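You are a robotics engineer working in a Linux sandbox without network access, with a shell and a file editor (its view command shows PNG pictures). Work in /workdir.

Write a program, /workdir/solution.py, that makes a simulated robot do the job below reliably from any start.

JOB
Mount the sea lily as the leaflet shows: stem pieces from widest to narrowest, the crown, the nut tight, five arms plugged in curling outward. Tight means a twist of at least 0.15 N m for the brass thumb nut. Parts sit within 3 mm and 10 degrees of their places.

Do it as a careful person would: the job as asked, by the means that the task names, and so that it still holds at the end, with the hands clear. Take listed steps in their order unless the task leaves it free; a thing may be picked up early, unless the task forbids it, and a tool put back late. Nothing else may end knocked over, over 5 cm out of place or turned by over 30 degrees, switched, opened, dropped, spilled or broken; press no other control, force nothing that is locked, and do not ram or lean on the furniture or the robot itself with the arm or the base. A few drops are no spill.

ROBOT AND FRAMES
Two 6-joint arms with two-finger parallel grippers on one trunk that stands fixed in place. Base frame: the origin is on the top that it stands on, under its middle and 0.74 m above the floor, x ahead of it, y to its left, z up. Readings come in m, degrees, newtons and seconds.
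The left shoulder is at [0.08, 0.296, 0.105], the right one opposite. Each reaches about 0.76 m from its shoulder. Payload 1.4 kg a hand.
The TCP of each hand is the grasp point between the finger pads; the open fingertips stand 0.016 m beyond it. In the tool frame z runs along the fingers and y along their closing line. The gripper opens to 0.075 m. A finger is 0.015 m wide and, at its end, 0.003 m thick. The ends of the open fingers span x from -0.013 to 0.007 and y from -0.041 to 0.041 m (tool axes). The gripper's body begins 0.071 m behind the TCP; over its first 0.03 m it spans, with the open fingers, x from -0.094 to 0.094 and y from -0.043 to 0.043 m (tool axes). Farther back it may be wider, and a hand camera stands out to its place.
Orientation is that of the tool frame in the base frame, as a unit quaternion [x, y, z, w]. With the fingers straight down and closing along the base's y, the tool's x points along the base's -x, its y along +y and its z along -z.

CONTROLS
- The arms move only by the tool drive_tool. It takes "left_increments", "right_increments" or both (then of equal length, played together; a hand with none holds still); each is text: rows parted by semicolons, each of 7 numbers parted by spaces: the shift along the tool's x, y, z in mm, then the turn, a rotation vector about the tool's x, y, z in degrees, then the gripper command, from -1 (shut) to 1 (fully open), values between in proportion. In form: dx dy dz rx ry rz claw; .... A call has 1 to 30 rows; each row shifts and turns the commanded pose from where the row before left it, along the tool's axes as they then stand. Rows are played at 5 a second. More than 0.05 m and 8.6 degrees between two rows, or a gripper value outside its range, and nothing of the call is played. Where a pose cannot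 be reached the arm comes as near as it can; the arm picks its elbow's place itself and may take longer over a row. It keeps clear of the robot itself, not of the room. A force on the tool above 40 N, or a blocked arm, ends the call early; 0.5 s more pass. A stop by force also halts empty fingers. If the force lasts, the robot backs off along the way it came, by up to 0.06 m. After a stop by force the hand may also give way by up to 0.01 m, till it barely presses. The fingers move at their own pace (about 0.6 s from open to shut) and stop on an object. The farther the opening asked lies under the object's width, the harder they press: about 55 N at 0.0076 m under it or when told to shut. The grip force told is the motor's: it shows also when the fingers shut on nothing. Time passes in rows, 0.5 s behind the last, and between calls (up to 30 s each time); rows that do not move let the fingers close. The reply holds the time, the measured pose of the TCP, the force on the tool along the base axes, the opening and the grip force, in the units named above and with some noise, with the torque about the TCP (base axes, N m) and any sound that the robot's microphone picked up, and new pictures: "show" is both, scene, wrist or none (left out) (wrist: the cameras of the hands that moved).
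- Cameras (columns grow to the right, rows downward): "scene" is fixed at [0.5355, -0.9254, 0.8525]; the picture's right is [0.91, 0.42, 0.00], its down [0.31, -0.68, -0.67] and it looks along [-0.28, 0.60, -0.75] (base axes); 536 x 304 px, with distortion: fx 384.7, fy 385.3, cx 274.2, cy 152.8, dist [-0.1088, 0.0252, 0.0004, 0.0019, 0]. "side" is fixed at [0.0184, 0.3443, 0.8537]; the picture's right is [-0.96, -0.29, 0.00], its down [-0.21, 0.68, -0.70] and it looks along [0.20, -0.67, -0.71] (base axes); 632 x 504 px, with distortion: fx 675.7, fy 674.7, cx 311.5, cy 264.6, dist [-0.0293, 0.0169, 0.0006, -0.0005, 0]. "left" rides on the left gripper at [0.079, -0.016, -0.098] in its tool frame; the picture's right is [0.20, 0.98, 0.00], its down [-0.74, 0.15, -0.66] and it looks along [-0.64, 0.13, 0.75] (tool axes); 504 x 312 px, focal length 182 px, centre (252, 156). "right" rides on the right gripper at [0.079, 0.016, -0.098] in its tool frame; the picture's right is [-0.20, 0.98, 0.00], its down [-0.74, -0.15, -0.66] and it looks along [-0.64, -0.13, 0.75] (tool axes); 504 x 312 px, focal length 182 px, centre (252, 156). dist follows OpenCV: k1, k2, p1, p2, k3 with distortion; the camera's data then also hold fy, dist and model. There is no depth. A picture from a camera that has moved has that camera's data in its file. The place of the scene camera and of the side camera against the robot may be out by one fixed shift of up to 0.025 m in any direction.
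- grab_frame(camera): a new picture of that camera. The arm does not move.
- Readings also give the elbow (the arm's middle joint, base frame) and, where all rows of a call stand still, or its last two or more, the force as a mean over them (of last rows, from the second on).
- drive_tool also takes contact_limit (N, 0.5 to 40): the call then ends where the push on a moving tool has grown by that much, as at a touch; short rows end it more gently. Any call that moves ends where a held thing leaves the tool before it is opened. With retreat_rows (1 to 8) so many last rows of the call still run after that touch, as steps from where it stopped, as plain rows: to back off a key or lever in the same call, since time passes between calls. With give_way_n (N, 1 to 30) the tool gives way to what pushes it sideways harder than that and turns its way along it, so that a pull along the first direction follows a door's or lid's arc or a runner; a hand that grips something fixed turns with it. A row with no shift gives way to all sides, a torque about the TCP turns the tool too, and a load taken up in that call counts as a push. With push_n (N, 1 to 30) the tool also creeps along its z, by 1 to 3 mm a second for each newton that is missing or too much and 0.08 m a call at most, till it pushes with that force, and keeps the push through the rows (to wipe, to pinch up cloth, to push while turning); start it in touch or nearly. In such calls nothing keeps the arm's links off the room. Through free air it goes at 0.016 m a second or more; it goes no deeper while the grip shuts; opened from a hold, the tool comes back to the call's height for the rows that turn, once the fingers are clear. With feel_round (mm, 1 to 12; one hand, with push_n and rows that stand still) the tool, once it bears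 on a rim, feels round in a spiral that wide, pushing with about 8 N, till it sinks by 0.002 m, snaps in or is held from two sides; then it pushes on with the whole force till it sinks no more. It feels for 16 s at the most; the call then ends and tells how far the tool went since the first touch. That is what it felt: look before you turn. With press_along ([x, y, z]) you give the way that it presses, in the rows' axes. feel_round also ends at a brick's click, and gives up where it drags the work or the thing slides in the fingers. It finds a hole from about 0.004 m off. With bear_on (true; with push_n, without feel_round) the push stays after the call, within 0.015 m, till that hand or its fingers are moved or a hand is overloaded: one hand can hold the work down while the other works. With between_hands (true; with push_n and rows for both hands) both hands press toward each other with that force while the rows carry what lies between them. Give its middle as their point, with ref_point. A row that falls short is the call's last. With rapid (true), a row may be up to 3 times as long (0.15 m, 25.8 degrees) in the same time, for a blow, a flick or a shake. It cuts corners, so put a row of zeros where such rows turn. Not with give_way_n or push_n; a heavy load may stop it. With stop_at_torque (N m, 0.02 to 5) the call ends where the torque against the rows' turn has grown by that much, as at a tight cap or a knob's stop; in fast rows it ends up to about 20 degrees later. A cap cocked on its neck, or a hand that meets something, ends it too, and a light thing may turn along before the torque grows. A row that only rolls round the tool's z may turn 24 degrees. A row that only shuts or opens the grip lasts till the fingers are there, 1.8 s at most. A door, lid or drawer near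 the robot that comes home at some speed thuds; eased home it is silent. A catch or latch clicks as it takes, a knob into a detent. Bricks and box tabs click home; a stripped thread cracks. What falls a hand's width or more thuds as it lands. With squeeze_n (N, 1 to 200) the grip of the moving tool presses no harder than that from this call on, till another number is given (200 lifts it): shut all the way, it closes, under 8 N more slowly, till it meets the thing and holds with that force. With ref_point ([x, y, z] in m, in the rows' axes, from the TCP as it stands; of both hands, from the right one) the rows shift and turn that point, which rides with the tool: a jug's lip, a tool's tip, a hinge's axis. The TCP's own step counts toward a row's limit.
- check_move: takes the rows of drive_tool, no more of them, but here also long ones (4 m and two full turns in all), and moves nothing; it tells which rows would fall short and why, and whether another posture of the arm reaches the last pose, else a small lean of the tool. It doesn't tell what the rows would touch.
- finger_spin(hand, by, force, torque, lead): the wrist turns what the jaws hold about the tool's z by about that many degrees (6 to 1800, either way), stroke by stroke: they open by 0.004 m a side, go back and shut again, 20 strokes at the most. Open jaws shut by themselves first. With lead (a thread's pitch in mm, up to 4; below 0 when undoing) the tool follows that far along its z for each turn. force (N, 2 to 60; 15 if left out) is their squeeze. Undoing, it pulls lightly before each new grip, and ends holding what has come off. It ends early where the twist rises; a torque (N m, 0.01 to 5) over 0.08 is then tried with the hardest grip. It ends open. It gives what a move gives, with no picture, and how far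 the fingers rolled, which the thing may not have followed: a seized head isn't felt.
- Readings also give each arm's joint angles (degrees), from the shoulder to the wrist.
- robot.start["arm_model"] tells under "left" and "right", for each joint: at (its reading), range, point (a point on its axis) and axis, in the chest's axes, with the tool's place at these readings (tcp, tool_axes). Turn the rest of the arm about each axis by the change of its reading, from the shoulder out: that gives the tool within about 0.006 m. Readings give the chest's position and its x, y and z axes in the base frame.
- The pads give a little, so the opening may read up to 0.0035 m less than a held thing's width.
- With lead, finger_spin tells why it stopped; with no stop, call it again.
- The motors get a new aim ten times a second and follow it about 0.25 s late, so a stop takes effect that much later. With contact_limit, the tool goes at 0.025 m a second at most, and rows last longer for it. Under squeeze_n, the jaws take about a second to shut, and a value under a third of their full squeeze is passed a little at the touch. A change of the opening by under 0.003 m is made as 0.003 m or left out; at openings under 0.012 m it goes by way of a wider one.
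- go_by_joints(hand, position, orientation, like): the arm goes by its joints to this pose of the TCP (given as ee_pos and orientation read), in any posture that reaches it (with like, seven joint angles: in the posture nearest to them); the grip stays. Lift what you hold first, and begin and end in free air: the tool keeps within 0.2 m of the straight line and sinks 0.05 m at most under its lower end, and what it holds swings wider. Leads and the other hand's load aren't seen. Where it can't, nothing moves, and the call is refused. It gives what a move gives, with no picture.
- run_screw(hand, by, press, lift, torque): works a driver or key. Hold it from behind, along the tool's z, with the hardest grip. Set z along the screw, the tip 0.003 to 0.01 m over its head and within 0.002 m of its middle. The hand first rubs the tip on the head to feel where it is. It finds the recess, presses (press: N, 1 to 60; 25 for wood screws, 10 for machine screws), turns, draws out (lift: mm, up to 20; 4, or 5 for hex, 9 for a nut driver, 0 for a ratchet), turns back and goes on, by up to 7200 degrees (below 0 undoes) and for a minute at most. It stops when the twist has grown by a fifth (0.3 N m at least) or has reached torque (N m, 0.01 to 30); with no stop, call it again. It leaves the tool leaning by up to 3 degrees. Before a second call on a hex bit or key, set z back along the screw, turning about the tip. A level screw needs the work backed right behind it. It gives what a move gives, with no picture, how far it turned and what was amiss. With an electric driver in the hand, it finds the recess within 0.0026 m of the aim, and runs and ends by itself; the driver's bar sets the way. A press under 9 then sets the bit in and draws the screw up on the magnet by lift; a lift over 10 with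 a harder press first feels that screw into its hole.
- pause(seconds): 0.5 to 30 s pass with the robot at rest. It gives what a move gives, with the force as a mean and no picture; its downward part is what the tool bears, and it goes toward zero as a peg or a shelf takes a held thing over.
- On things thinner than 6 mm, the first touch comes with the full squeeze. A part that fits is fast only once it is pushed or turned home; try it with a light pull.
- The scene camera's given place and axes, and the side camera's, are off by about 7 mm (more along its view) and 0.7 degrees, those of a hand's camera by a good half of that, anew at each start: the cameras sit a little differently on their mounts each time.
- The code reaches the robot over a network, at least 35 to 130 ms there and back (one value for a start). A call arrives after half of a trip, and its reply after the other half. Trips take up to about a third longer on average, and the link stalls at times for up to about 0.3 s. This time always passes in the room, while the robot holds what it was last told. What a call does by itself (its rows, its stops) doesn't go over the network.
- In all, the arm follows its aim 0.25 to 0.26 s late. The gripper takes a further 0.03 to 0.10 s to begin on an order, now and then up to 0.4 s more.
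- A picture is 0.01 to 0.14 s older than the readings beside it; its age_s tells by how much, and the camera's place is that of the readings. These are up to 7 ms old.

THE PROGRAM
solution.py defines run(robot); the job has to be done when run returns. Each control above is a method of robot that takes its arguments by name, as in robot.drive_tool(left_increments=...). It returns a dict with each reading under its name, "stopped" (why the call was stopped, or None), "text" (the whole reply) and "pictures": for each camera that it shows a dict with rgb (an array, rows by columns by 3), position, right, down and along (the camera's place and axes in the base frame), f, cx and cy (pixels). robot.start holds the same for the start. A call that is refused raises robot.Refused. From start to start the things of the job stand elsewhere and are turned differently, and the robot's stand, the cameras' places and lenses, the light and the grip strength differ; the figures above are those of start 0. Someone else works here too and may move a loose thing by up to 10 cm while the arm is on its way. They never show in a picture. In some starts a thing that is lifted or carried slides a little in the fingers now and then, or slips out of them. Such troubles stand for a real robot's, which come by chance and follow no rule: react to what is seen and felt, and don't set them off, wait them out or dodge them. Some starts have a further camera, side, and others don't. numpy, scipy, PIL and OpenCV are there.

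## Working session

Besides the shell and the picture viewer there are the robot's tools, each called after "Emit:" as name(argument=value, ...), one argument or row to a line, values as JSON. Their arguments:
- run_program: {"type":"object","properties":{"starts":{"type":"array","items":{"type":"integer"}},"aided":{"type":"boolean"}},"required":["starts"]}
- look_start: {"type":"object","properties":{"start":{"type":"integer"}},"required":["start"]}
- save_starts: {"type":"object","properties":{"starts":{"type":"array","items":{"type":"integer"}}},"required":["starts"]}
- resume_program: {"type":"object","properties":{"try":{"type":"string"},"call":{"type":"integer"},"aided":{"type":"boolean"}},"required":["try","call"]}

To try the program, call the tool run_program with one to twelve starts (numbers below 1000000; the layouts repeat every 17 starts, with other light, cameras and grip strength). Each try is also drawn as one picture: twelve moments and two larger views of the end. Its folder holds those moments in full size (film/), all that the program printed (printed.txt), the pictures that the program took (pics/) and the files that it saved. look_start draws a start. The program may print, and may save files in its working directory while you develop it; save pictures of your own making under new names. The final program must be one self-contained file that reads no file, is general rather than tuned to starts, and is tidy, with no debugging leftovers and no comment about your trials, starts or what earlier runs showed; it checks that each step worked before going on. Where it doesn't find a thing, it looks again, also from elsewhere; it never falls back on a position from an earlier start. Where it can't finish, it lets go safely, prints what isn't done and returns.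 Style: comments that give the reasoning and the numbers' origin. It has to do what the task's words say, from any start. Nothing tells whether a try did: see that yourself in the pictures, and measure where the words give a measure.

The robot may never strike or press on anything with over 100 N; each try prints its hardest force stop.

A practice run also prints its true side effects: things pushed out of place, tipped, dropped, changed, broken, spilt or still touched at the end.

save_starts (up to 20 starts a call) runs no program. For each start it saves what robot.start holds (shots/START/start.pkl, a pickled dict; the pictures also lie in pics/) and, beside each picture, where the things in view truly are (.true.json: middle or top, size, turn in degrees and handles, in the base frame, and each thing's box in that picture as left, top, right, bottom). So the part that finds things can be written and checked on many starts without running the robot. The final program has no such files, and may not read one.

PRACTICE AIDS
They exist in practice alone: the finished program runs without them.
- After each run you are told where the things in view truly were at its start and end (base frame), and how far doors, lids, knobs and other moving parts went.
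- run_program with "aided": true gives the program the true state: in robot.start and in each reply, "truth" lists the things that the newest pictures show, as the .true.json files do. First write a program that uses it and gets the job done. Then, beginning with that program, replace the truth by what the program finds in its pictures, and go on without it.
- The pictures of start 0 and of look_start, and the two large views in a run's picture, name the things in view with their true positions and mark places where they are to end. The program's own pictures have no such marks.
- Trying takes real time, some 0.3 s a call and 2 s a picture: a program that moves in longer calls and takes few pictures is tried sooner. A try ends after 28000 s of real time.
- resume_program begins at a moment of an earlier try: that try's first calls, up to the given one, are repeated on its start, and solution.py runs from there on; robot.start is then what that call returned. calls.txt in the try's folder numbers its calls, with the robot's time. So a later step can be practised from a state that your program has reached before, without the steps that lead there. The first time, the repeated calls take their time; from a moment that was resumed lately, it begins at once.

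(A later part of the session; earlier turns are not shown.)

```bash
cd /workdir && cat src/c_find.py src/d_shapes.py
```

```text
# ---------------------------------------------------------------- finding things
# Sizes are in m and were measured from the hand camera's pictures.

TOPS = {'stem': 0.020, 'crown': 0.030, 'nut': 0.012}
BORE_RADIUS, SOCKET_OUT = 0.0034, 0.02125


def pale(rgb):
    """Bright on ivory, brass and wood; at most half of that on the red top and the grey slab."""
    return np.maximum(rgb[..., 1] - 0.5 * rgb[..., 2], 1)


def circle(middle, radius, angles):
    """Points of a level circle and the way it runs there."""
    angles = np.asarray(angles, float)
    return middle + radius * heading(angles), heading(angles + 90)


def polygon(corners, count, margin=0.12):
    """Points on the sides of a polygon and the way it runs there."""
    sides = np.roll(corners, -1, 0) - corners
    share = np.linspace(margin, 1 - margin, count)[:, None, None]
    return (corners + share * sides).reshape(-1, 3), np.tile(sides / norm(sides)[:, None], (count, 1))


def fit_edges(edges, start, spread, reaches=(3, 1.5, 1.2)):
    """Moves a model's numbers until its outlines lie on the pictures' edges.

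    edges(x) lists (view, image, points, directions, sign); with a sign, the image has to get
    brighter (1) or darker (-1) toward the left of the outline. Returns the numbers, their
    standard errors and, for each point, whether an edge lies there.
    """
    x, spread = np.array(start, float), np.array(spread, float)

    def pixels(numbers):
        return np.vstack([view.pixels(points) for view, _, points, _, _ in edges(numbers)])

    for reach in reaches:
        steps = np.arange(-reach - 1, reach + 1.01, 0.25)
        normals, slopes = [], []
        for view, image, points, directions, sign in edges(x):
            at = view.pixels(points)
            along = view.pixels(points + 1e-4 * directions) - at
            left = np.c_[along[:, 1], -along[:, 0]] / norm(along)[:, None]
            change = 4 * gaussian_filter1d(sample(image, at[:, None] + steps[:, None] * left[:, None]), 2, 1, 1)
            normals.append(left)
            slopes.append((sign * change.mean(2) if sign else norm(change))[:, 3:-3] * view.sees(points, False)[:, None])
        normals, slopes, steps = np.vstack(normals), np.vstack(slopes), steps[3:-3]
        rows, peak = np.arange(len(slopes)), np.clip(slopes.argmax(1), 1, len(steps) - 2)
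        a, b, c = (slopes[rows, peak + k] for k in (-1, 0, 1))
        found = (b > 2) & (b >= a) & (b >= c)
        offset = steps[peak] + 0.25 * np.clip(0.5 * (a - c) / np.minimum(a + c - 2 * b, -1e-9), -1, 1)
        here = pixels(x)
        jac = np.array([((pixels(x + 1e-5 * e) - here) * normals).sum(1) for e in np.eye(len(x))]).T / 1e-5
        step = np.zeros(len(x))
        for turn in range(8):
            weight = found / (1 + ((offset - jac @ step) / max(0.35, reach * 0.6 ** turn)) ** 2) ** 2 / 0.3 ** 2
            hess = jac.T @ (jac * weight[:, None]) + np.diag(spread ** -2)
            step = np.linalg.solve(hess, jac.T @ (weight * offset) + (start - x) / spread ** 2)
        x = x + step
    return x, np.sqrt(np.diag(np.linalg.inv(hess))), found & (np.abs(offset - jac @ step) < 0.7)


def hole_middle(view, guess, radius=BORE_RADIUS):
    """The middle of a dark round hole in a level face, as the centre of its darkness."""
    image, middle = pale(view.rgb), np.array(guess, float)
    for _ in range(4):
        grid = level_grid(middle, 0.006, 0.0003, middle[2])
        out, shade = norm(grid - middle), view.colours(grid, image)[..., 0]
        face = np.median(shade[(out > radius + 0.0015) & (out < radius + 0.0026)])
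        dark = np.clip((0.85 - shade / face) / 0.25, 0, 1) * (out < radius + 0.0013)
        if dark.sum() < 30:
            return None
        middle = (grid * dark[..., None]).sum((0, 1)) / dark.sum()
    return middle


Disc = namedtuple('Disc', 'kind top radius view')


def find_discs(view):
    """The stem pieces, crown and nut that stand on the table in this picture.

    Seen from above, each is a pale disc round a dark bore. Its far rim stands clear against the
    table and gives the radius; the near rim blends into its own side.
    """
    z, step = TOPS['stem'], 0.001
    image, height = pale(view.rgb), view.eye[2] - z
    reach = min(0.34, 2.0 * height)
    grid = level_grid(view.eye + 0.4 * reach * heading(bearing(view.pose[:3, 2])), reach, step, z)
    shade = np.log(np.maximum(cv2.GaussianBlur(view.colours(grid, image)[..., 0], (0, 0), 0.8), 1))
    ring = (np.abs(np.hypot(*np.mgrid[-7:8, -7:8]) - 6) < 0.5).astype(np.uint8)
    depth = cv2.GaussianBlur(cv2.erode(shade, ring) - shade, (0, 0), 1)
    peaks = (depth > 0.12) & (depth == cv2.dilate(depth, np.ones((7, 7)))) & view.sees(grid, False)
    discs, radii = [], np.arange(0.0055, 0.036, 0.00025)
    for guess in grid[peaks & (norm((grid - view.eye)[..., :2]) < reach)]:
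        middle = hole_middle(view, guess)
        if middle is None:
            continue
        spokes = heading(bearing(middle - view.eye) + np.linspace(-100, 100, 25))
        profiles = view.colours(middle + radii[:, None] * spokes[:, None], image)[..., 0]
        face = np.median(profiles[:, 1:6])
        rough = np.median(radii[(profiles < 0.68 * face).argmax(1)])
        fall = gaussian_filter1d(profiles, 3, 1, 1) * (np.abs(radii - rough) < 0.003)
        rims = radii[fall.argmin(1)]
        radius = np.median(rims)
        beyond = middle + (radius + 0.004) * spokes
        outside = view.colours(beyond)
        true_rim = ((np.abs(rims - radius) < 0.0007 + 0.04 * radius) & (pale(outside) < 0.66 * face)
                    & (outside[:, 0] > 1.12 * outside[:, 1]) & view.sees(beyond, False))
        if not 0.007 < radius < 0.034 or true_rim.mean() < 0.6:
            continue
        colour, table = np.median(view.colours(middle + 0.0065 * spokes), 0), np.median(outside[true_rim], 0)
        brassy = colour[1] / (colour[2] + 1) > 1.5 * table[1] / (table[2] + 1)
        kind = 'crown' if radius > 0.024 else 'nut' if brassy else 'stem'
        top = view.slide(middle, TOPS[kind])
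        discs.append(Disc(kind, top, rims[true_rim].mean() * (view.eye[2] - top[2]) / height, view))
    return discs


def group_discs(discs, within):
    """Sightings sorted into one list for each thing, the nearest sighting first."""
    groups = []
    for disc in sorted(discs, key=lambda d: norm(d.top - d.view.eye)):
        for group in groups:
            if group[0].kind == disc.kind and norm(group[0].top - disc.top) < within:
                group.append(disc)
                break
        else:
            groups.append([disc])
    return groups


def level_marks(views):
    """The parts' bores, whose heights are known, as marks for calibrate()."""
    groups = group_discs([d for view in views for d in find_discs(view)], 0.018)
    return [(group[0].top[2], [(views.index(d.view), d.view.pixels(d.top)) for d in group])
            for group in groups if len({d.view for d in group}) == len(group) > 1]



def socket_outlines(x, z):
    """The five sockets of a crown at (x, y, yaw): 6.4 by 4.5 mm, 21.25 mm from its middle."""
    corners = np.array([(-3.2, -2.25, 0), (3.2, -2.25, 0), (3.2, 2.25, 0), (-3.2, 2.25, 0)]) / 1000 + [SOCKET_OUT, 0, 0]
    sides = [polygon(place(frame([x[0], x[1], z], rot(UP * x[2]) @ yawed(72 * k)), corners), 3, 0.25) for k in range(5)]
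    return np.vstack([points for points, _ in sides]), np.vstack([directions for _, directions in sides])


def fit_crown(view, top, within=0.003):
    """(x, y, yaw of a socket) of a crown whose top is near `top`, and the share of the sockets' edges found."""
    image = pale(view.rgb)
    middles = level_grid(top, within, 0.00075, top[2]).reshape(-1, 1, 1, 3)
    yaws = np.arange(0, 72, 2.0)
    spokes = heading(yaws[:, None] + 72 * np.arange(5))

    def shade(out, aside=0.0):
        return np.log(np.maximum(view.colours(middles + out * spokes + aside * np.cross(UP, spokes), image)[..., 0], 1))

    dark = np.minimum.reduce([shade(SOCKET_OUT, 0.0048), shade(SOCKET_OUT, -0.0048), shade(SOCKET_OUT + 0.0055)])
    dark = np.clip(dark - (shade(SOCKET_OUT - 0.0015) + shade(SOCKET_OUT + 0.0015)) / 2, -0.1, 0.5).sum(2)
    i, j = np.unravel_index(dark.argmax(), dark.shape)
    x, _, good = fit_edges(lambda x: [(view, image, *socket_outlines(x, top[2]), 0)],
                           [*middles[i, 0, 0, :2], np.radians(yaws[j])], [0.001, 0.001, 0.05], (1.5, 1.2, 1.2))
    return x, good.mean()

# Outlines about the rod and about the holder's middle, their heights, and their tints beside the table's.
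Shape = namedtuple('Shape', 'name corners tint')
SLAB = Shape('base', np.array([(-90, 12.4, 26), (-60, -62.4, 26), (55, -62.3, 26), (87.7, -25.2, 26),
                               (80, 39.7, 26), (30, 67.7, 26), (-49.9, 60.1, 26)]) / 1000, (-0.31, -0.05))
HOLDER = Shape('arm holder', np.array([(-90, -30, 20), (90, -30, 20), (90, 30, 20), (-90, 30, 20)]) / 1000,
               (-0.12, 0.30))
TABLE_TINT = (0.32, 0.06)


def tint(rgb):
    """Red over green and green over blue, as logarithms: shade does not change them."""
    return -np.diff(np.log(np.maximum(rgb, 0) + 4), axis=-1)


def likeness(tints, to):
    return np.exp(-((tints - to) ** 2).sum(-1) / (2 * 0.1 ** 2))


def flat_pose(x):
    return frame([x[0], x[1], 0], rot(UP * x[2]))


def search_shape(views, shape, middle, half):
    """Rough place of a flat outline: its own tint inside and the table's round it."""
    step = 0.004
    grid = level_grid(middle, half + 0.1, step, shape.corners[0, 2])
    votes, count = np.zeros((2, *grid.shape[:2]), np.float32), np.zeros(grid.shape[:2], np.float32)
    for view in views:
        valid = view.sees(grid) & (norm(grid - view.eye) < 3.5 * view.eye[2])
        tints, table = tint(view.colours(grid)), np.array(TABLE_TINT)
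        for _ in range(2):
            weight = likeness(tints, table) * valid + 1e-9
            table = (tints * weight[..., None]).sum((0, 1)) / weight.sum()
        votes += valid * np.array([likeness(tints, table + shape.tint), likeness(tints, table)])
        count += valid
    evidence = (votes[0] - votes[1]) / np.maximum(count, 1)
    best = (-1, None)
    for yaw in np.radians(np.arange(0, 360, 5)):
        inside = np.zeros((59, 59), np.uint8)
        outline = place(flat_pose([0, 0, yaw]), shape.corners)[:, 1::-1] / step + 29
        cv2.fillPoly(inside, [np.round(outline * 16).astype(np.int32)], 1, shift=4)
        round_it = cv2.dilate(inside, np.ones((7, 7), np.uint8)) - inside
        score = cv2.filter2D(evidence, -1, inside / inside.sum() - round_it / round_it.sum())[25:-25, 25:-25]
        if score.max() > best[0]:
            at = grid[25:-25, 25:-25][np.unravel_index(score.argmax(), score.shape)]
            best = (score.max(), np.array([at[0], at[1], yaw]))
    return best


def fit_shape(views, shape, x, reaches=(4, 2, 1.5)):
    """Exact place (x, y, yaw) of an outline from its edges, or None where too few of them show."""
    points, directions = polygon(shape.corners, 14)
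    shown = [(view, view.sees(place(flat_pose(x), points))) for view in views]
    shown = [(view, part) for view, part in shown if part.sum() > 0.25 * len(points)]
    if not shown:
        return None

    def edges(x):
        pose = flat_pose(x)
        return [(view, view.rgb, place(pose, points[part]), directions[part] @ pose[:3, :3].T, 0)
                for view, part in shown]

    x, error, good = fit_edges(edges, x, [0.01, 0.01, 0.1], reaches)
    return x if good.mean() > 0.45 and error[:2].max() < 0.0005 else None


def find_shape(views, shape, middle, half):
    score, x = search_shape(views, shape, middle, half)
    return fit_shape(views, shape, x) if score > 0.6 else None


def easel_blocks(spots):
    """The leaflet's easel as stacked obstacles, from the spots on its printed face.

    The face is 0.42 m wide and 0.265 m high, and rises at 60 degrees.
    """
    spots = spots[(spots[:, 2] > 0.008) & (spots[:, 2] < 0.28) & (norm(spots - [0.55, -0.1, 0.1]) < 0.45)]
    best = (0, None, None)
    for yaw in range(-20, 110) if len(spots) else ():
        feet = spots @ heading(yaw) - spots[:, 2] / np.tan(np.radians(60))
        close = np.abs(feet[:, None] - feet) < 0.004
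        best = max(best, (close.sum(1).max(), yaw, close[close.sum(1).argmax()]), key=lambda b: b[0])
    count, yaw, on_face = best
    if count < 15:
        return np.zeros((0, 8))
    spots, back, along = spots[on_face], heading(yaw), heading(yaw + 90)
    foot = np.median(spots @ back - spots[:, 2] / np.tan(np.radians(60)))
    low, high = np.percentile(spots @ along, [1, 99])
    half = max(0.21, 0.42 - (high - low) / 2 - 0.012)  # the part that wasn't seen may lie at either end
    fronts = foot + np.arange(12) * 0.022 / np.tan(np.radians(60))
    return np.vstack([block(back * (front + foot + 0.2) / 2 + along * (low + high) / 2, 0.022 * (k + 1),
                            half=((foot + 0.2 - front) / 2, half), yaw=np.radians(yaw))
                      for k, front in enumerate(fronts)])
```

```bash
cd /workdir && cat src/e_hand.py
```

```text
# ---------------------------------------------------------------- moving

NO_LOAD = np.zeros((0, 4))


def block(middle, top, radius=0.0, half=(0, 0), yaw=0.0, foot=-1.0):
    """An upright obstacle: a box with half sides `half`, grown by `radius`."""
    return np.array([[middle[0], middle[1], yaw, *half, radius, foot, top]])


def balls_as_blocks(balls):
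    return np.vstack([block(b, b[2] + b[3], b[3], foot=b[2] - b[3]) for b in balls])


@lru_cache(None)
def hand_balls(opening):
    """The gripper as balls (x, y, z, radius) in the tool frame."""
    balls = [(0.079, 0.015, -0.098, 0.024), (0.04, 0.01, -0.115, 0.018)]  # the camera and its stalk
    for z in (0.012, 0.006, 0, -0.008, -0.018, -0.03, -0.044, -0.06):
        # Each finger is a wedge: it thickens toward the body, and its back slopes at 45 degrees.
        radius = np.interp(-z, [-0.013, 0.008, 0.017, 0.044], [0.0016, 0.0033, 0.0047, 0.0105])
        front, back = 0.006 - radius, z - 0.018 + radius
        for x in np.linspace(front, min(front, back), 2 + int(abs(front - back) / (2.5 * radius))):
            balls += [(x, side * (opening / 2 + radius), z, radius) for side in (1, -1)]
    balls += [(x, y, -0.086, 0.015) for x in np.linspace(-0.08, -0.006, 5) for y in np.linspace(-0.03, 0.03, 4)]
    return np.array(balls)


def clearance(balls, blocks):
    """The least distance from any ball to any block or to the table."""
    dx, dy = balls[:, None, 0] - blocks[:, 0], balls[:, None, 1] - blocks[:, 1]
    cos, sin = np.cos(blocks[:, 2]), np.sin(blocks[:, 2])
    level = np.hypot(np.maximum(np.abs(dx * cos + dy * sin) - blocks[:, 3], 0),
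                     np.maximum(np.abs(dy * cos - dx * sin) - blocks[:, 4], 0)) - blocks[:, 5]
    upright = np.maximum(balls[:, None, 2] - blocks[:, 7], blocks[:, 6] - balls[:, None, 2])
    apart = np.hypot(np.maximum(level, 0), np.maximum(upright, 0)) + np.minimum(np.maximum(level, upright), 0)
    return (np.minimum(apart.min(1), balls[:, 2]) - balls[:, 3]).min()


class Hand:
    """The right hand, driven in true coordinates."""

    def __init__(self, robot):
        self.robot, self.model = robot, Model(robot.start)
        self.arm = self.model.arm
        self.q, self.side = self.model.joints(robot.start), np.zeros(6)
        self.opening = robot.start['right_width']  # the opening last asked for
        self.load = NO_LOAD  # what it holds, as balls in the tool frame
        self.note(robot.start)

    def note(self, reply):
        q = self.model.joints(reply)
        self.side = self.side_at(q)
        self.q, self.reply, self.width = q, reply, reply['right_width']
        self.force = np.array(reply.get('right_mean force', reply['right_ft_force']))
        self.halted = bool(reply.get('stopped')) or 'out of reach' in reply['text']
        self.view = View(self.model, reply, self.side) if 'right' in reply.get('pictures', {}) else None

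    def side_at(self, q):
        return np.clip(self.side + (q - self.q) / np.radians(0.12), -1, 1)

    @property
    def pose(self):
        return self.model.tool(self.q, self.side)

    def joints_for(self, pose, near=None, room=1.5):
        """Readings for a true pose that keep `room` degrees off the joints' limits, or None."""
        q = self.model.readings_for(pose, 0, near)
        return q if self.arm.room(q) >= room else None

    def rows(self, poses, first=None):
        """Rows that lead through poses as the motors read them.

        They start from the reading, not from the last command, so whatever the arm trails by
        is carried along and made up for.
        """
        last, rows = self.arm.chain(self.q if first is None else first)[0], []
        for pose in poses:
            step = inverse(last) @ pose
            rows.append([*step[:3, 3] * 1000, *np.degrees(rotvec(step[:3, :3]))])
            last = pose
        return rows

    def text(self, rows):
        claw = np.clip(self.opening / 0.0375 - 1, -1, 1)
        return ';'.join(' '.join(f'{value:.4f}' for value in [*row, claw][:7]) for row in rows)

    def play(self, rows, look=False, **options):
        """Plays rows; False if they were cut short."""
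        rows = list(rows) + [[0] * 6] * (2 if look else 0)  # a picture lags, so the hand rests first
        for first in range(0, len(rows), 30):
            if look and first + 30 >= len(rows):
                options['show'] = 'wrist'
            self.note(self.robot.drive_tool(right_increments=self.text(rows[first:first + 30]), **options))
            if self.halted:
                return False
        return True

    def line(self, pose, step=0.02, onward=False, shake=0.0, **options):
        """Goes straight to a true pose.

        onward: the rows start at the last aim instead, as they have to when the hand was held back.
        shake: degrees by which the joints swing on the way, which takes the sticking out of them.
        """
        q = self.model.readings_for(pose, self.side, self.q)
        if q is None:
            raise Trouble('a pose is out of reach')
        first = self.aim if onward else self.q
        q = self.model.readings_for(pose, self.side_at(q), q)
        start = self.arm.chain(first)[0]
        way = gap(start, self.arm.chain(q)[0])
        count = int(max(norm(way[:3]) / step, np.degrees(norm(way[3:])) / 6)) + 1
        poses = [stepped(start, way * k / count) for k in range(1, count + 1)]
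        if shake:
            poses += poses[-1:] * 5
            swing = self.arm.jacobian(q)[1] @ np.radians([0.5, 1, -1, 1, 0.8, 0.8]) * shake
            fade = np.minimum(1, np.arange(len(poses))[::-1] / 4)
            poses = [stepped(p, swing * f * (-1) ** k) for k, (p, f) in enumerate(zip(poses[::-1], fade[::-1]))][::-1]
        self.aim = q
        return self.play(self.rows(poses, first), **options)

    def settle(self, pose, within=0.0008, tries=4, look=False):
        """Friction leaves the arm a millimetre or two off; a few nudges take that out."""
        for _ in range(tries):
            off = gap(self.pose, pose)
            if norm(off[:3]) < within and np.degrees(norm(off[3:])) < 1:
                break
            self.line(pose, shake=1.0)
        return self.look() if look else None

    def feed(self, point, target, end, spacing, taps=40, shake=1.0):
        """Lowers a held point (tool frame) from over `target` to the height `end`, through any hole that it meets.

        Neither hole nor hand is known to better than half a millimetre. So wherever the point is
        held up, it is lifted and tried again at the next place of a spiral.
        """
        axes, middle = self.pose[:3, :3], np.array(target[:2])
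        bias, z, tried = np.zeros(2), target[2], 0

        def go(xy, height, **options):
            self.line(frame(np.r_[xy + bias, height] - axes @ point, axes), 0.002, onward=True, **options)
            return place(self.pose, point)

        self.aim, spot, level = self.q, middle, z
        for _ in range(taps):
            aim = max(z - 0.006, end - 0.002)
            at = go(spot, aim, shake=shake)
            say('   tap', tried, (spot - target[:2]) * 1000, 'aim %.1f' % ((aim - target[2]) * 1000), (at - target) * 1000, self.force)
            if at[2] < end + 0.0005:
                return True
            bias += 0.5 * (spot - at[:2])
            if at[2] < level - 0.004:
                middle, level, tried = at[:2], at[2], 0
            if at[2] < aim + 0.002:
                z = aim
                continue
            tried += 1
            go(spot, at[2] + 0.001)
            spot, z = middle + spacing * np.sqrt(tried) * heading(137.5 * tried)[:2], at[2] + 0.002
            go(spot, z + 0.001, shake=shake)
        return False

    def look(self):
        self.play([], look=True)
        return self.view

    def grip(self, opening, **options):
        self.opening = opening
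        self.play([[0] * 6] * 3, **options)

    def release(self, opening):
        self.load = NO_LOAD
        self.grip(opening)

    def balls(self, q, opening=None, load=None):
        """Hand, load, wrist and forearm as balls in the room."""
        pose, _, at = self.arm.chain(q + self.model.errors(q, 0, self.model.x))
        opening = max(self.opening, self.width) if opening is None else opening
        local = np.vstack([hand_balls(round(opening, 3)), self.load if load is None else load])
        knuckle = place(pose, [-0.044, 0, -0.125])
        links = [np.linspace(a, b, n) for a, b, n in ((knuckle, at[4], 3), (at[4], at[3], 3), (at[3], at[2], 7))]
        middles = place(self.model.stand(self.model.x), np.vstack([place(pose, local[:, :3]), *links]))
        return np.c_[middles, np.r_[local[:, 3], [0.036] * 13]]

    def between(self, a, b, step):
        """Joint angles from a to b, so close that the hand moves by about `step` between them."""
        tools = [self.arm.chain(q)[0] for q in np.linspace(a, b, 9)]
        ways = np.array([gap(p, n) for p, n in zip(tools, tools[1:])])
        count = int(8 * max(norm(ways[:, :3]).max(), 0.25 * norm(ways[:, 3:]).max()) / step) + 1
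        return np.linspace(a, b, count + 1)[1:]

    def route(self, goal, blocks, margin=0.015):
        """Joint angles to pass on a short clear way to the goal, or None."""
        nodes = [self.q, goal]
        for q in (self.q, goal):
            pose = self.model.tool(q)
            turn = bearing(pose[:3, 3] - self.arm.foot)
            stops = [shifted(pose, UP * up - pose[:3, 2] * back)
                     for up, back in ((0.04, 0), (0.09, 0), (0.14, 0), (0, 0.06), (0.02, 0.12))]
            stops += [frame(self.arm.foot + out * heading(turn) + z * UP, facing(turn, lean))
                      for out, z, lean in ((0.18, 0.13, 5), (0.17, 0.23, 25), (0.26, 0.32, 42), (0.4, 0.25, 35))]
            nodes += [n for n in map(self.joints_for, stops) if n is not None]
        nodes = np.array(nodes)
        free = [clearance(self.balls(q), blocks) for q in nodes]
        need = [min(margin, room - 0.3 * abs(room) - 0.0005) if k < 2 else margin for k, room in enumerate(free)]
        cost = norm((nodes[:, None] - nodes) * [1.3, 1, 1, 0.7, 0.7, 0.3]) + 0.15
        blocked = np.less(free, need)
        cost[blocked], cost[:, blocked] = 0, 0
        checked = set()
        while True:
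            came = shortest_path(cost, indices=0, return_predecessors=True)[1]
            if came[1] < 0:
                return None
            way = [1]
            while way[0] != 0:
                way.insert(0, came[way[0]])
            for a, b in zip(way, way[1:]):
                if (a, b) not in checked:
                    path = self.between(nodes[a], nodes[b], 0.008)
                    # Near a tight start or goal, the room asked for grows with the distance from it.
                    out = 0.002 * np.arange(1, len(path) + 1)
                    wanted = np.minimum(margin, np.minimum(need[a] + out - out[0], need[b] + out[-1] - out))
                    if any(clearance(self.balls(q), blocks) < w for q, w in zip(path, wanted)):
                        cost[a, b] = 0
                        break
                    checked.add((a, b))
            else:
                return nodes[way]

    def travel(self, pose, blocks, look=False):
        """Goes to a pose through free air."""
        for _ in range(3):
            goal = self.joints_for(pose)
            way = None if goal is None else self.route(goal, blocks)
            if way is None:
                raise Trouble('found no clear way for the arm')
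            path = []
            for a, b in zip(way, way[1:]):
                steps = self.between(a, b, 0.028)
                path += [(2 * a + steps[0]) / 3, *steps[:-1], (2 * b + np.vstack([a, steps])[-2]) / 3, b]
            if self.play(self.rows(self.arm.chain(q)[0] for q in path), look=look):
                return self.view
            if self.reply['stopped']:
                raise Trouble('the arm was stopped on its way')
        raise Trouble('the arm did not get to its goal')

    def allowed(self, poses):
        """Whether the robot would let the hand go through these poses without meeting itself."""
        joints = [self.q]
        for pose in poses:
            q = self.joints_for(pose)
            if q is None:
                return False
            joints += list(self.between(joints[-1], q, 0.15))
        rows = self.rows(self.arm.chain(q)[0] for q in joints[1:])
        return 'fall short' not in self.robot.check_move(right_increments=self.text(rows))['text']
```

```bash
cd /workdir && cat src/f_job.py; cat dev/harness.py dev/mk.sh dev/off.py
```

```text
# ---------------------------------------------------------------- the job

ROD_TOP, HOLDFAST_TOP = 0.176, 0.036
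PARTS = {'widest stem piece': ('stem', 0.0178), 'wide stem piece': ('stem', 0.0155),
         'middling stem piece': ('stem', 0.01325), 'narrow stem piece': ('stem', 0.0109),
         'narrowest stem piece': ('stem', 0.00885), 'crown': ('crown', 0.0292), 'nut': ('nut', 0.0113)}
# Hand poses to look from: distance and bearing from the arm's foot, height, turn of the camera from that
# bearing, lean. They pass over or short of the rod and exercise every joint.
SURVEY = [(0.27, -60, 0.15, 45, 0), (0.25, -60, 0.15, 100, 0), (0.2, -55, 0.2, 45, 20), (0.16, -35, 0.15, 0, -4),
          (0.15, 0, 0.15, 0, -4), (0.15, 35, 0.15, 0, -4), (0.17, 65, 0.16, 0, 0), (0.23, 65, 0.15, -100, 0),
          (0.22, 55, 0.21, -50, 28), (0.25, 30, 0.22, -35, 30), (0.24, 5, 0.25, 0, 32), (0.27, -15, 0.22, 35, 27),
          (0.3, -35, 0.195, 20, 15), (0.37, -35, 0.2, 35, 30), (0.38, -15, 0.22, -15, 27)]


def name_of(disc):
    names = [name for name, (kind, _) in PARTS.items() if kind == disc.kind]
    name = min(names, key=lambda n: abs(PARTS[n][1] - disc.radius))
    return name if abs(PARTS[name][1] - disc.radius) < 0.0015 else None


def opening_for(name):
    return min(0.075, 2 * PARTS[name][1] + 0.018)


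class Job:
    def __init__(self, robot):
        self.hand = Hand(robot)
        self.foot = self.hand.arm.foot
        self.loose = {}  # name: middle of the top face, for the parts that stand on the table
        self.mounted = []
        self.base = self.holder = None
        self.easel = np.zeros((0, 8))
        self.views = []

    # ---- the scene

    def polar(self, out, turn, z, twist, lean):
        return frame(self.foot + out * heading(turn) + z * UP, facing(turn + twist, lean))

    @property
    def rod(self):
        return np.r_[self.base[:2], 0]

    def blocks(self, but=()):
        """Everything that the arm has to keep clear of."""
        blocks = [block(self.foot, 0.16, 0.045), block([0, 0], 1.0, 0.045), self.easel]
        blocks += [block(top, top[2], PARTS[name][1]) for name, top in self.loose.items() if name not in but]
        if self.base is not None:
            blocks += [block(self.rod, 0.027, 0.03, (0.06, 0.038), self.base[2]), block(self.rod, HOLDFAST_TOP, 0.03)]
            if 'rod' not in but:
                z = HOLDFAST_TOP
                for name in self.mounted:
                    kind, radius = PARTS[name]
                    blocks.append(block(self.rod, z + TOPS[kind], radius, foot=z))
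                    z += TOPS[kind]
                blocks.append(block(self.rod, ROD_TOP, 0.003))
        if self.holder is not None and 'holder' not in but:
            blocks.append(block(self.holder, 0.021, 0, (0.09, 0.03), self.holder[2]))
            blocks.append(block(self.holder, 0.107, 0, (0.075, 0.042), self.holder[2]))
        return np.vstack(blocks)

    def take_in(self, views):
        """Notes the loose parts that these pictures show."""
        discs = [d for view in views for d in find_discs(view)]
        crowns = [d for d in discs if d.kind == 'crown']
        # A socket of the crown, or the holdfast round the rod, can pass for a stem piece.
        discs = [d for d in discs if d.kind == 'crown' or not any(norm((d.top - c.top)[:2]) < 0.036 for c in crowns)]
        discs = [d for d in discs if self.base is None or norm((d.top - self.rod)[:2]) > 0.06]
        found = {}
        for group in sorted(group_discs(discs, 0.005), key=len):
            name = name_of(group[0]._replace(radius=np.median([d.radius for d in group[:3]])))
            if name and name not in self.mounted:
                found[name] = group[0].top
        self.loose.update(found)
        return found

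    def survey(self):
        hand = self.hand
        for stop in SURVEY:
            self.views.append(hand.travel(self.polar(*stop), self.blocks(), look=True))
        calibrate(hand.model, self.views)
        for _ in range(2):
            spots, misfit = calibrate(hand.model, self.views, level_marks(self.views), rounds=8)
        self.easel = easel_blocks(spots)
        self.base = find_shape(self.views, SLAB, [0.38, -0.3], 0.2)
        self.holder = find_shape(self.views, HOLDER, [0.52, -0.45], 0.24)
        self.take_in(self.views)

    # ---- round parts

    def lean_for_rod(self, z):
        """The least lean with which the wrist can hold the TCP at height z over the rod."""
        turn = bearing(self.rod - self.foot)
        for lean in range(8, 41, 2):
            if self.hand.joints_for(frame(self.rod + z * UP, facing(turn, lean)), room=3) is not None:
                return lean
        raise Trouble('the rod is out of reach')

    def grasp_at(self, name, top, twist, lean):
        """Hover and grasp poses for a part whose top is there; the fingertips stay 2 mm over the table."""
        turn, out = bearing(top - self.foot), norm((top - self.foot)[:2])
        axes, balls = facing(turn + twist, lean), hand_balls(0.03)
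        lowest = (balls[:, :3] @ axes[2] - balls[:, 3]).min()
        grasp = frame([*top[:2], max(0.0035 - lowest, TOPS[PARTS[name][0]] - 0.008)], axes)
        return shifted(grasp, 0.04 * UP + heading(turn) * np.clip(0.125 - out, 0, 0.03)), grasp

    def fits(self, name, top, twist, lean):
        """Whether that grasp is within reach and clear of other things and of the robot itself."""
        hand, poses = self.hand, self.grasp_at(name, top, twist, lean)
        joints = [hand.joints_for(pose, room=3) for pose in poses]
        if any(q is None for q in joints):
            return False
        others, opening = self.blocks(but=[name])[1:], opening_for(name)
        if min(clearance(hand.balls(q, opening, NO_LOAD) + [0, 0, 0.005, 0], others) for q in joints) < 0.005:
            return False
        turn, out = bearing(top - self.foot), norm((top - self.foot)[:2])
        return out > 0.21 or hand.allowed([self.polar(0.22, turn, 0.12, np.clip(twist, -90, 90), 0), *poses])

    def seek(self, name):
        """Looks round until the part shows."""
        self.loose.pop(name, None)
        for stop in SURVEY[3:] + SURVEY[:3]:
            try:
                if name in self.take_in([self.hand.travel(self.polar(*stop), self.blocks(), look=True)]):
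                    return
            except Trouble:
                continue
        raise Trouble(f'the {name} is nowhere to be seen')

    def pick(self, name, choices):
        """Takes a part with the first (twist, lean) that fits. Returns that, or None if none does."""
        hand, (kind, radius) = self.hand, PARTS[name]
        for _ in range(6):
            if name not in self.loose:
                self.seek(name)
            before = self.loose[name]
            choice = next((c for c in choices if self.fits(name, before, *c)), None)
            if choice is None:
                return None
            hand.opening = 0.075
            view = hand.travel(self.grasp_at(name, before, *choice)[0], self.blocks(), look=True)
            if name not in self.take_in([view]):
                say('not seen', name)
                del self.loose[name]
                continue
            if norm(self.loose[name] - before) > 0.004:
                say('moved', name, (self.loose[name] - before) * 1000)
                continue
            hover, grasp = self.grasp_at(name, self.loose[name], *choice)
            hand.opening = opening_for(name)
            hand.line(shifted(grasp, 0.006 * UP))
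            hand.settle(grasp, 0.0012)
            hand.grip(0, look=True)
            say('grip', name, choice, hand.width, hand.reply['right_grasp_force'], place(inverse(hand.pose), self.loose[name]) * 1000)
            if abs(hand.width + 0.002 - 2 * radius) > 0.003:
                hand.grip(opening_for(name))
                hand.line(hover)
                continue
            self.held = inverse(hand.pose) @ frame(self.loose.pop(name))
            self.held[1, 3] = 0  # the fingers have drawn it to their middle
            hand.load = np.array([[*place(self.held, -UP * TOPS[kind] / 2), radius]])
            hand.line(hover)
            return choice
        raise Trouble(f'could not take hold of the {name}')

    def put_down(self, name, top, twist, lean):
        hand = self.hand
        hover, grasp = self.grasp_at(name, top, twist, lean)
        hand.travel(hover, self.blocks())
        hand.line(shifted(grasp, 0.006 * UP))
        hand.settle(grasp, 0.0015)
        self.loose[name] = np.r_[(hand.pose @ self.held)[:2, 3], TOPS[PARTS[name][0]]]
        hand.release(opening_for(name))
        hand.line(hover)

    def take(self, name):
        """Takes a part so that it is upright when the hand leans as it has to over the rod."""
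        lean = self.lean_for_rod(0.222 if name == 'crown' else 0.21)
        twists = (0, -20, 20, -40, 40, -60, 60, -80, 80)
        for _ in range(3):
            choice = self.pick(name, [(twist, more) for more in (lean, lean + 8, lean + 16) for twist in twists])
            if choice:
                return choice[1]
            # Close to its own foot the arm cannot lean that way, so the part is first set farther out.
            choice = self.pick(name, [(twist, back) for back in (0, -10, -20, -30) for twist in (-45, -30, -60, 45, 0)])
            if choice is None:
                break
            here = (self.hand.pose @ self.held)[:3, 3] * [1, 1, 0] + TOPS[PARTS[name][0]] * UP
            spots = [self.foot + out * heading(turn) + here[2] * UP for out in (0.17, 0.19, 0.22) for turn in range(-50, 80, 10)]
            for spot in sorted(spots, key=lambda s: norm(s - here)):
                if (clearance(np.array([[*spot[:2], 0.1, 0]]), self.blocks() + [0, 0, 0, 0, 0, 0, 0, 1]) >= 0.04 and self.fits(name, spot, *choice)
                        and any(self.fits(name, spot, twist, lean) for twist in twists)):
                    break
            self.put_down(name, spot, *choice)
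        raise Trouble(f'the {name} is out of reach')

    def mount(self, name):
        hand, (kind, radius) = self.hand, PARTS[name]
        lean = self.take(name)
        axes, height = facing(bearing(self.rod - self.foot), lean), TOPS[kind]

        def over(z, off=0):
            return frame(self.rod + off + UP * (z + height) - axes @ self.held[:3, 3], axes)

        def bottom():
            return (hand.pose @ self.held)[:3, 3] - height * UP

        view = hand.travel(over(ROD_TOP + 0.009), self.blocks(), look=True)
        base = fit_shape([view], SLAB, self.base)
        say('at rod', hand.width, 'base', None if base is None else (base - self.base) * 1000)
        if base is None or norm(base[:2] - self.base[:2]) > 0.002:
            self.base = find_shape([view], SLAB, self.base, 0.12)
            say('base moved', self.base)
            hand.travel(over(ROD_TOP + 0.009), self.blocks(), look=True)
        if kind == 'nut':
            return
        hand.settle(over(ROD_TOP + 0.003))
        if not hand.feed(place(self.held, -height * UP), self.rod + (ROD_TOP + 0.003) * UP, ROD_TOP - 0.02, 0.0007):
            raise Trouble(f'the {name} does not go on the rod')
        seat = HOLDFAST_TOP + sum(TOPS[PARTS[n][0]] for n in self.mounted)
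        goal = over(seat + 0.001, (bottom() - self.rod) * [1, 1, 0])
        goal[2, 3] = max(goal[2, 3], ROD_TOP - 0.066)
        hand.line(goal, step=0.008)
        say('down', (bottom() - self.rod - seat * UP) * 1000, hand.force)
        hand.release(min(0.075, opening_for(name) + 0.01))
        self.mounted.append(name)
        hand.line(frame([*hand.pose[:2, 3], ROD_TOP + 0.025], axes), look=True)

import pickle as _pk, traceback as _tb
np.set_printoptions(precision=2,suppress=True,linewidth=220)
class _Log:
    def __init__(s,robot): s.r=robot;s.start=robot.start;s.Refused=robot.Refused;s.log=[('start',{},dict(robot.start))];s.t=0
    def __getattr__(s,n):
        f=getattr(s.r,n)
        def g(**k):
            r=f(**k);s.log.append((n,k,dict(r)));s.t=r.get('time',s.t)
            ex=[l for l in r['text'].split('\n') if not l.startswith(('stops so far','left_','right_','time','chest','right joints allow','left joints allow','every row'))]
            if ex and n!='check_move': say('   >>',n,{a:b for a,b in k.items() if 'incre' not in a},*[e[:230] for e in ex])
            return r
        return g
_L=None
def say(*a):
    print('[%d %.0f]'%(len(_L.log)-1,_L.t),*[('%.4g'%x if isinstance(x,float) else x) for x in a])
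_run=run
def run(robot):
    global _L
    _L=_Log(robot)
    try: _run(_L)
    except Exception: print(_tb.format_exc()[-1500:])
    finally:
        if 'REPLAY' not in globals(): _pk.dump(_L.log,open('log.pkl','wb'))

def save(job,tag):
    r=job.hand.robot;job.hand.robot=None
    _pk.dump(_flat(job),open(f'state_{tag}.pkl','wb'));job.hand.robot=r
    say('saved',tag)
def _flat(o):
    n=type(o).__name__
    if n=='View':
        d=dict(o.__dict__);d['matches']={};d['features']=None;d['rgb']=d['rgb'].astype(np.uint8);return ('@','View',d)
    if n in('Job','Hand','Model','Kinematics'): return ('@',n,{k:_flat(v) for k,v in o.__dict__.items()})
    if type(o) is list: return [_flat(v) for v in o]
    return o
def _unflat(o):
    if type(o) is tuple and len(o)==3 and isinstance(o[0],str) and o[0]=='@':
        c=globals()[o[1]];x=c.__new__(c);x.__dict__={k:_unflat(v) for k,v in o[2].items()}
        if o[1]=='View': x.rgb=x.rgb.astype(np.float32)
        return x
    if type(o) is list: return [_unflat(v) for v in o]
    return o
def restore(robot,run,tag):
    job=_unflat(_pk.load(open(f'/workdir/runs/{run}/state_{tag}.pkl','rb')));job.hand.robot=robot
    return job
def truth(job,name):
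    return [(t['centre'],t['yaw'],t['tilt']) for t in job.hand.reply.get('truth') or [] if name in t['name']]
#!/bin/bash
cd /workdir; cat src/[a-y]_*.py $1 dev/harness.py > solution.py; python3 -c "import ast;ast.parse(open('solution.py').read())"
import os,glob,pickle,time,sys
os.environ['OMP_NUM_THREADS']='1';os.environ['OPENBLAS_NUM_THREADS']='1'
for f in sorted(glob.glob('/workdir/src/[a-y]_*.py')): exec(compile(open(f).read(),f,'exec'))
from PIL import Image
np.set_printoptions(precision=2,suppress=True,linewidth=190)
SET=[0,1,2,4,5,6,7,9,10,12,14,16]
def load(run):
    L=pickle.load(open(f'/workdir/runs/{run}/log.pkl','rb'))
    st=L[0]['reply'];model=Model(st);V=[];q=model.joints(st);side=np.zeros(6)
    for l in L[1:]:
        r=l['reply']
        if 'right_joint angles' not in r: continue
        q2=model.joints(r);side=np.clip(side+(q2-q)/np.radians(0.11),-1,1);q=q2
        if 'right' in r.get('pictures',{}):
            v=View(model,r,side);v.tag=l['tag'];v.truth=r.get('truth');V.append(v)
    return model,V,st
def dump(name,*o):
    pickle.dump(o,open(f'/workdir/dev/{name}.pkl','wb'))
def get(name): return pickle.load(open(f'/workdir/dev/{name}.pkl','rb'))
def show(ims,cols,scale=1,out='/workdir/pics/v.png'):
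    ims=[np.clip(i,0,255).astype(np.uint8) for i in ims]
    ims=[cv2.resize(i if i.ndim==3 and i.shape[2]==3 else np.dstack([i]*3),None,fx=scale,fy=scale,interpolation=cv2.INTER_CUBIC if scale>=1 else cv2.INTER_AREA) for i in ims]
    H=max(i.shape[0] for i in ims);W=max(i.shape[1] for i in ims)
    ims=[np.pad(i,((0,H-i.shape[0]),(0,W-i.shape[1]),(0,0))) for i in ims]
    ims+= [ims[0]*0]*(-len(ims)%cols)
    Image.fromarray(np.vstack([np.hstack(ims[i:i+cols]) for i in range(0,len(ims),cols)])).save(out)
def truths(V):
    T={}
    for v in V[::-1]:
        for t in v.truth or []: T[t['name']]=t
    return T
def gauge(V):
    """rigid map truth frame -> my frame, from the discs"""
    T=truths(V);A=[];B=[]
    for g in group_discs([d for v in V[:15] for d in find_discs(v)],0.012):
        if len(g)<2: continue
        t=min(T.values(),key=lambda t:norm(np.array(t['centre'][:2])-g[0].top[:2]))
        A.append(t['centre'][:2]);B.append(np.mean([d.top[:2] for d in g[:3]],0))
    A=np.array(A);B=np.array(B);a=A-A.mean(0);b=B-B.mean(0)
    ang=np.degrees(np.arctan2((a[:,0]*b[:,1]-a[:,1]*b[:,0]).sum(),(a*b).sum()));R=yawed(ang)
    return frame(np.r_[B.mean(0),0]-R@np.r_[A.mean(0),0],R),ang
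_h=open('/workdir/dev/harness.py').read();exec(_h[_h.index('def _flat'):_h.index('def truth(')].replace('_pk','pickle'))
def replay(run,tag='survey',job=None):
    """job at the checkpoint, and per call (index,name,kwargs,reply,q,side,view)"""
    job=job or restore(None,run,tag);m=job.hand.model
    L=pickle.load(open(f'/workdir/runs/{run}/log.pkl','rb'));q=None;side=np.zeros(6);out=[]
    for i,(n,k,r) in enumerate(L):
        if 'right_joint angles' not in r: out.append(None);continue
        q2=m.joints(r)
        if q is not None: side=np.clip(side+(q2-q)/np.radians(0.12),-1,1)
        q=q2
        out.append(dict(i=i,n=n,k=k,r=r,q=q,side=side,pose=m.tool(q,side),v=View(m,r,side) if 'right' in r.get('pictures',{}) else None))
    return job,out
def crop(v,at,h=50,w=None):
    c=v.pixels(np.array(at)) if len(at)==3 else at
    return cv2.getRectSubPix(v.rgb,(2*(w or h),2*h),(float(round(c[0]))-0.5,float(round(c[1]))-0.5))
```

```bash
cd /workdir && ls dev runs; for f in dev/x3.py dev/x5.py dev/x6.py dev/x7.py dev/v8.py; do echo "#### $f"; cat $f; done
```

```text
dev:
V0.pkl
V3.pkl
V5.pkl
V9.pkl
ba.py
c0.pkl
c1.pkl
c10.pkl
c12.pkl
c14.pkl
c16.pkl
c2.pkl
c4.pkl
c5.pkl
c6.pkl
c7.pkl
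c9.pkl
d0.pkl
d1.pkl
d10.pkl
d12.pkl
d14.pkl
d16.pkl
d2.pkl
d4.pkl
d5.pkl
d6.pkl
d7.pkl
d9.pkl
e1.py
e2.py
e3.py
e4.py
e5.py
e6.py
edge.py
g0.pkl
g1.pkl
g10.pkl
g12.pkl
g14.pkl
g16.pkl
g2.pkl
g4.pkl
g5.pkl
g6.pkl
g7.pkl
g9.pkl
harness.py
kin.py
lay.py
lib0.py
lib1.py
mk.sh
mont.py
o1
o2
off.py
shapes.pkl
src_old1
t1.py
t2.py
t3.py
t4.py
t5.py
t6.py
t7.py
u1.py
u2.py
u3.py
u4.py
u5.py
u6.py
u7.py
u8.py
u9.py
v1.py
v2.py
v3.py
v4.py
v5.py
v6.py
v7.py
v8.py
x1.py
x2.py
x3.py
x4.py
x5.py
x6.py
x7.py

runs:
002_start3
003_start3
004_start3
005_start0
005_start3
005_start5
005_start9
006_start3
007_start10
008_start0
008_start1
008_start10
008_start12
008_start14
008_start16
008_start2
008_start4
008_start5
008_start6
008_start7
008_start9
009_start3
009_start7
009_start9
010_start3
010_start7
011_start0
011_start10
012_start0
012_start10
013_start0
013_start10
014_start0
015_start0
016_start0
017_start0
018_start0
019_start0
020_start0
021_start0
#### dev/x3.py

def run(robot):
    job=Job(robot);hand=job.hand
    job.survey();say('base',job.base,'holder',job.holder,list(job.loose),len(job.easel));save(job,'survey')
    for name in list(PARTS)[:6]:
        job.mount(name);say(truth(job,name))
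    save(job,'crown')
    job.mount('nut');save(job,'nut')
#### dev/x5.py

def run(robot):
    job=restore(robot,'015_start0','tight');hand=job.hand
    axes=hand.pose[:3,:3];y0=bearing(hand.pose[:3,1]);P=hand.pose
    def yaw(): return wrap(bearing(hand.pose[:3,1])-y0)
    def at(y): return frame(job.rod,yawed(y))@frame(-job.rod)@P
    hand.aim=hand.q
    for i in range(1,17):
        hand.line(at(-5*i),0.001,onward=True,look=True,shake=0.5)
        say('%.1f'%yaw(),hand.width,hand.reply['right_wrist_torque'],truth(job,'nut')[0][1],truth(job,'crown')[0][1],truth(job,'base')[0][1])
#### dev/x6.py

def run(robot):
    job=restore(robot,'017_start0','arm1');hand=job.hand
    H=flat_pose(job.holder);ax=H[:3,0]*np.sign(H[:3,0]@(H[:3,3]-job.foot));row=bearing(ax);curl=row+90
    foot=H[:3,3]-ax*0.068
    r=_pk.load(open('/workdir/runs/017_start0/log.pkl','rb'))[16][2];G=hand.model.tool(hand.model.joints(r),hand.side)
    held=inverse(G)@frame(foot+0.02*UP,yawed(curl)@rot([0,np.radians(2.5),0]));say('held',held[:3,3]*1000)
    held[1,3]=np.clip(held[1,3],-0.001,0.0005)
    tip=place(held,-0.012*UP)
    hand.load=np.array([[*place(held,np.array([u,0,z])/1000),0.005] for u,z in((0,-8),(0,0),(5,40),(24,70),(40,80))])
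    az=bearing(job.rod-job.foot)
    hand.line(shifted(hand.pose,UP*0.06))
    v=hand.travel(frame(job.rod+0.245*UP-0.0*heading(az),facing(az,28)),job.blocks(),look=True)
    x,g=fit_crown(v,job.rod+0.166*UP);say((x[:2]-job.base[:2])*1000,np.degrees(x[2]),g,truth(job,'crown'))
    sig=az+12+wrap(np.degrees(x[2])-az-12,72);sock=np.r_[x[:2],0.166]+SOCKET_OUT*heading(sig)
    def at(up): return frame(sock+UP*(0.012+up),yawed(sig))@inverse(held)
    hand.travel(at(0.012),job.blocks(),look=True)
    hand.settle(at(0.003),0.0006,look=True);say(truth(job,'feathery')[:1]);x2,g=fit_crown(hand.view,np.r_[x[:2],0.166]);say('refit',(x2-x)*1000,g);save(job,'over')
    ok=hand.feed(tip,sock+0.003*UP,0.160,0.0005,taps=25);hand.look();say(ok,truth(job,'feathery')[:1],truth(job,'base'))
    if not ok: return
    for i in range(5):
        hand.line(shifted(hand.model.tool(hand.aim,hand.side),-0.003*UP),0.001,onward=True,shake=0.6,look=True)
        say((place(hand.pose,tip)-sock)*1000,hand.force,truth(job,'feathery')[:1])
    hand.line(shifted(hand.model.tool(hand.aim,hand.side),0.004*UP),onward=True)
    hand.release(0.022);hand.look();say(truth(job,'feathery')[:1])
    hand.line(shifted(hand.pose,-hand.pose[:3,2]*0.05),look=True);say(truth(job,'feathery')[:1])
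    save(job,'in1')
#### dev/x7.py

def run(robot):
    job=restore(robot,'019_start0','in1');hand=job.hand
    az=bearing(job.rod-job.foot);hand.opening=0.075
    def at(t,back=0.008):
        A=facing(az+t,82);return frame(job.rod+0.153*UP-A[:,2]*back,A)
    def T(): return [truth(job,n)[:1] for n in('base','widest','narrowest','crown','nut','feathery')]
    hand.line(shifted(hand.pose,-heading(az)*0.04))
    hand.travel(at(40,0.06),job.blocks(),look=True)
    hand.line(at(40),0.01);hand.settle(at(40),0.0008,look=True);say(T())
    hand.grip(0,look=True,squeeze_n=25);say(hand.width,T());save(job,'rim')
    for t in (35,30,20,10,-10,-30):
        a=bearing(hand.pose[:3,2])-az;n=int(abs(t-a)/3)+1
        qs=[hand.model.readings_for(at(a+(t-a)*i/n),hand.side,hand.q) for i in range(1,n+1)]
        hand.play(hand.rows([hand.arm.chain(q)[0] for q in qs]),look=True)
        say(t,bearing(hand.pose[:3,2])-az,hand.force,hand.reply['right_wrist_torque'],T())
    hand.release(0.075);hand.line(at(-30,0.06),look=True);say(T())
#### dev/v8.py
exec(open('/workdir/dev/off.py').read())
line=np.array([(0,0,4.3),(0.45,10,4),(1.3,20,3.7),(2.4,30,3.5),(4.1,40,3.3),(7.2,50,3.1),(12.9,60,3),(21.5,70,2.7),(33,78,2.5),(38,81,2)])
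fe=np.array([(-1,30,3.5),(0,40,4),(2,50,4),(7,62,4),(15,74,4),(26,81,4)])
def dense(a): return np.vstack([np.linspace(p,q,3)[:-1] for p,q in zip(a,a[1:])]+[a[-1:]])
for nm,B in(('stalk',dense(line)),('feathers',np.vstack([dense(line),dense(fe)]))):
    B=B/1000;A=np.c_[B[:,0]+0.035*B[:,1],0*B[:,0],B[:,1],B[:,2]]
    def arm(s): return np.c_[place(frame(0.02125*heading(s),yawed(s)),A[:,:3]),A[:,3]]
    def cl(P,op,O):
        b=hand_balls(op);w=place(P,b[:,:3]);return (norm(w[:,None]-O[:,:3])-b[:,3:]-O[:,3]).min()*1000
    print(nm)
    for n,S in((1,[-72]),(2,[-72,-144]),(4,[-72,-144,144,72])):
        O=np.vstack([arm(s) for s in S])
        for h in(20,30,40,48):
            u=np.interp(h/1000,A[:19,2],A[:19,0])
            print(n,h,[round(cl(frame([0.02125+u,0,h/1000],facing(0,l)),0.016,O)) for l in(15,20,25,30,35,40,45,50,60)],'own',[round(cl(frame([0.02125+u,0,h/1000],facing(0,l)),0.075,arm(0))) for l in(15,25,35,45)])
    print('rim')
    for l in(75,80,85,90):
        print(l,[round(min(cl(frame([-back*np.sin(np.radians(l)),0,z+back*np.cos(np.radians(l))],facing(0,l)),op,np.vstack([arm(s+72*k) for k in range(5)])) for s in range(0,72,6))) for z in (-0.013,-0.02) for back in(0.004,0.008) for op in (0.058,0.075)])
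```

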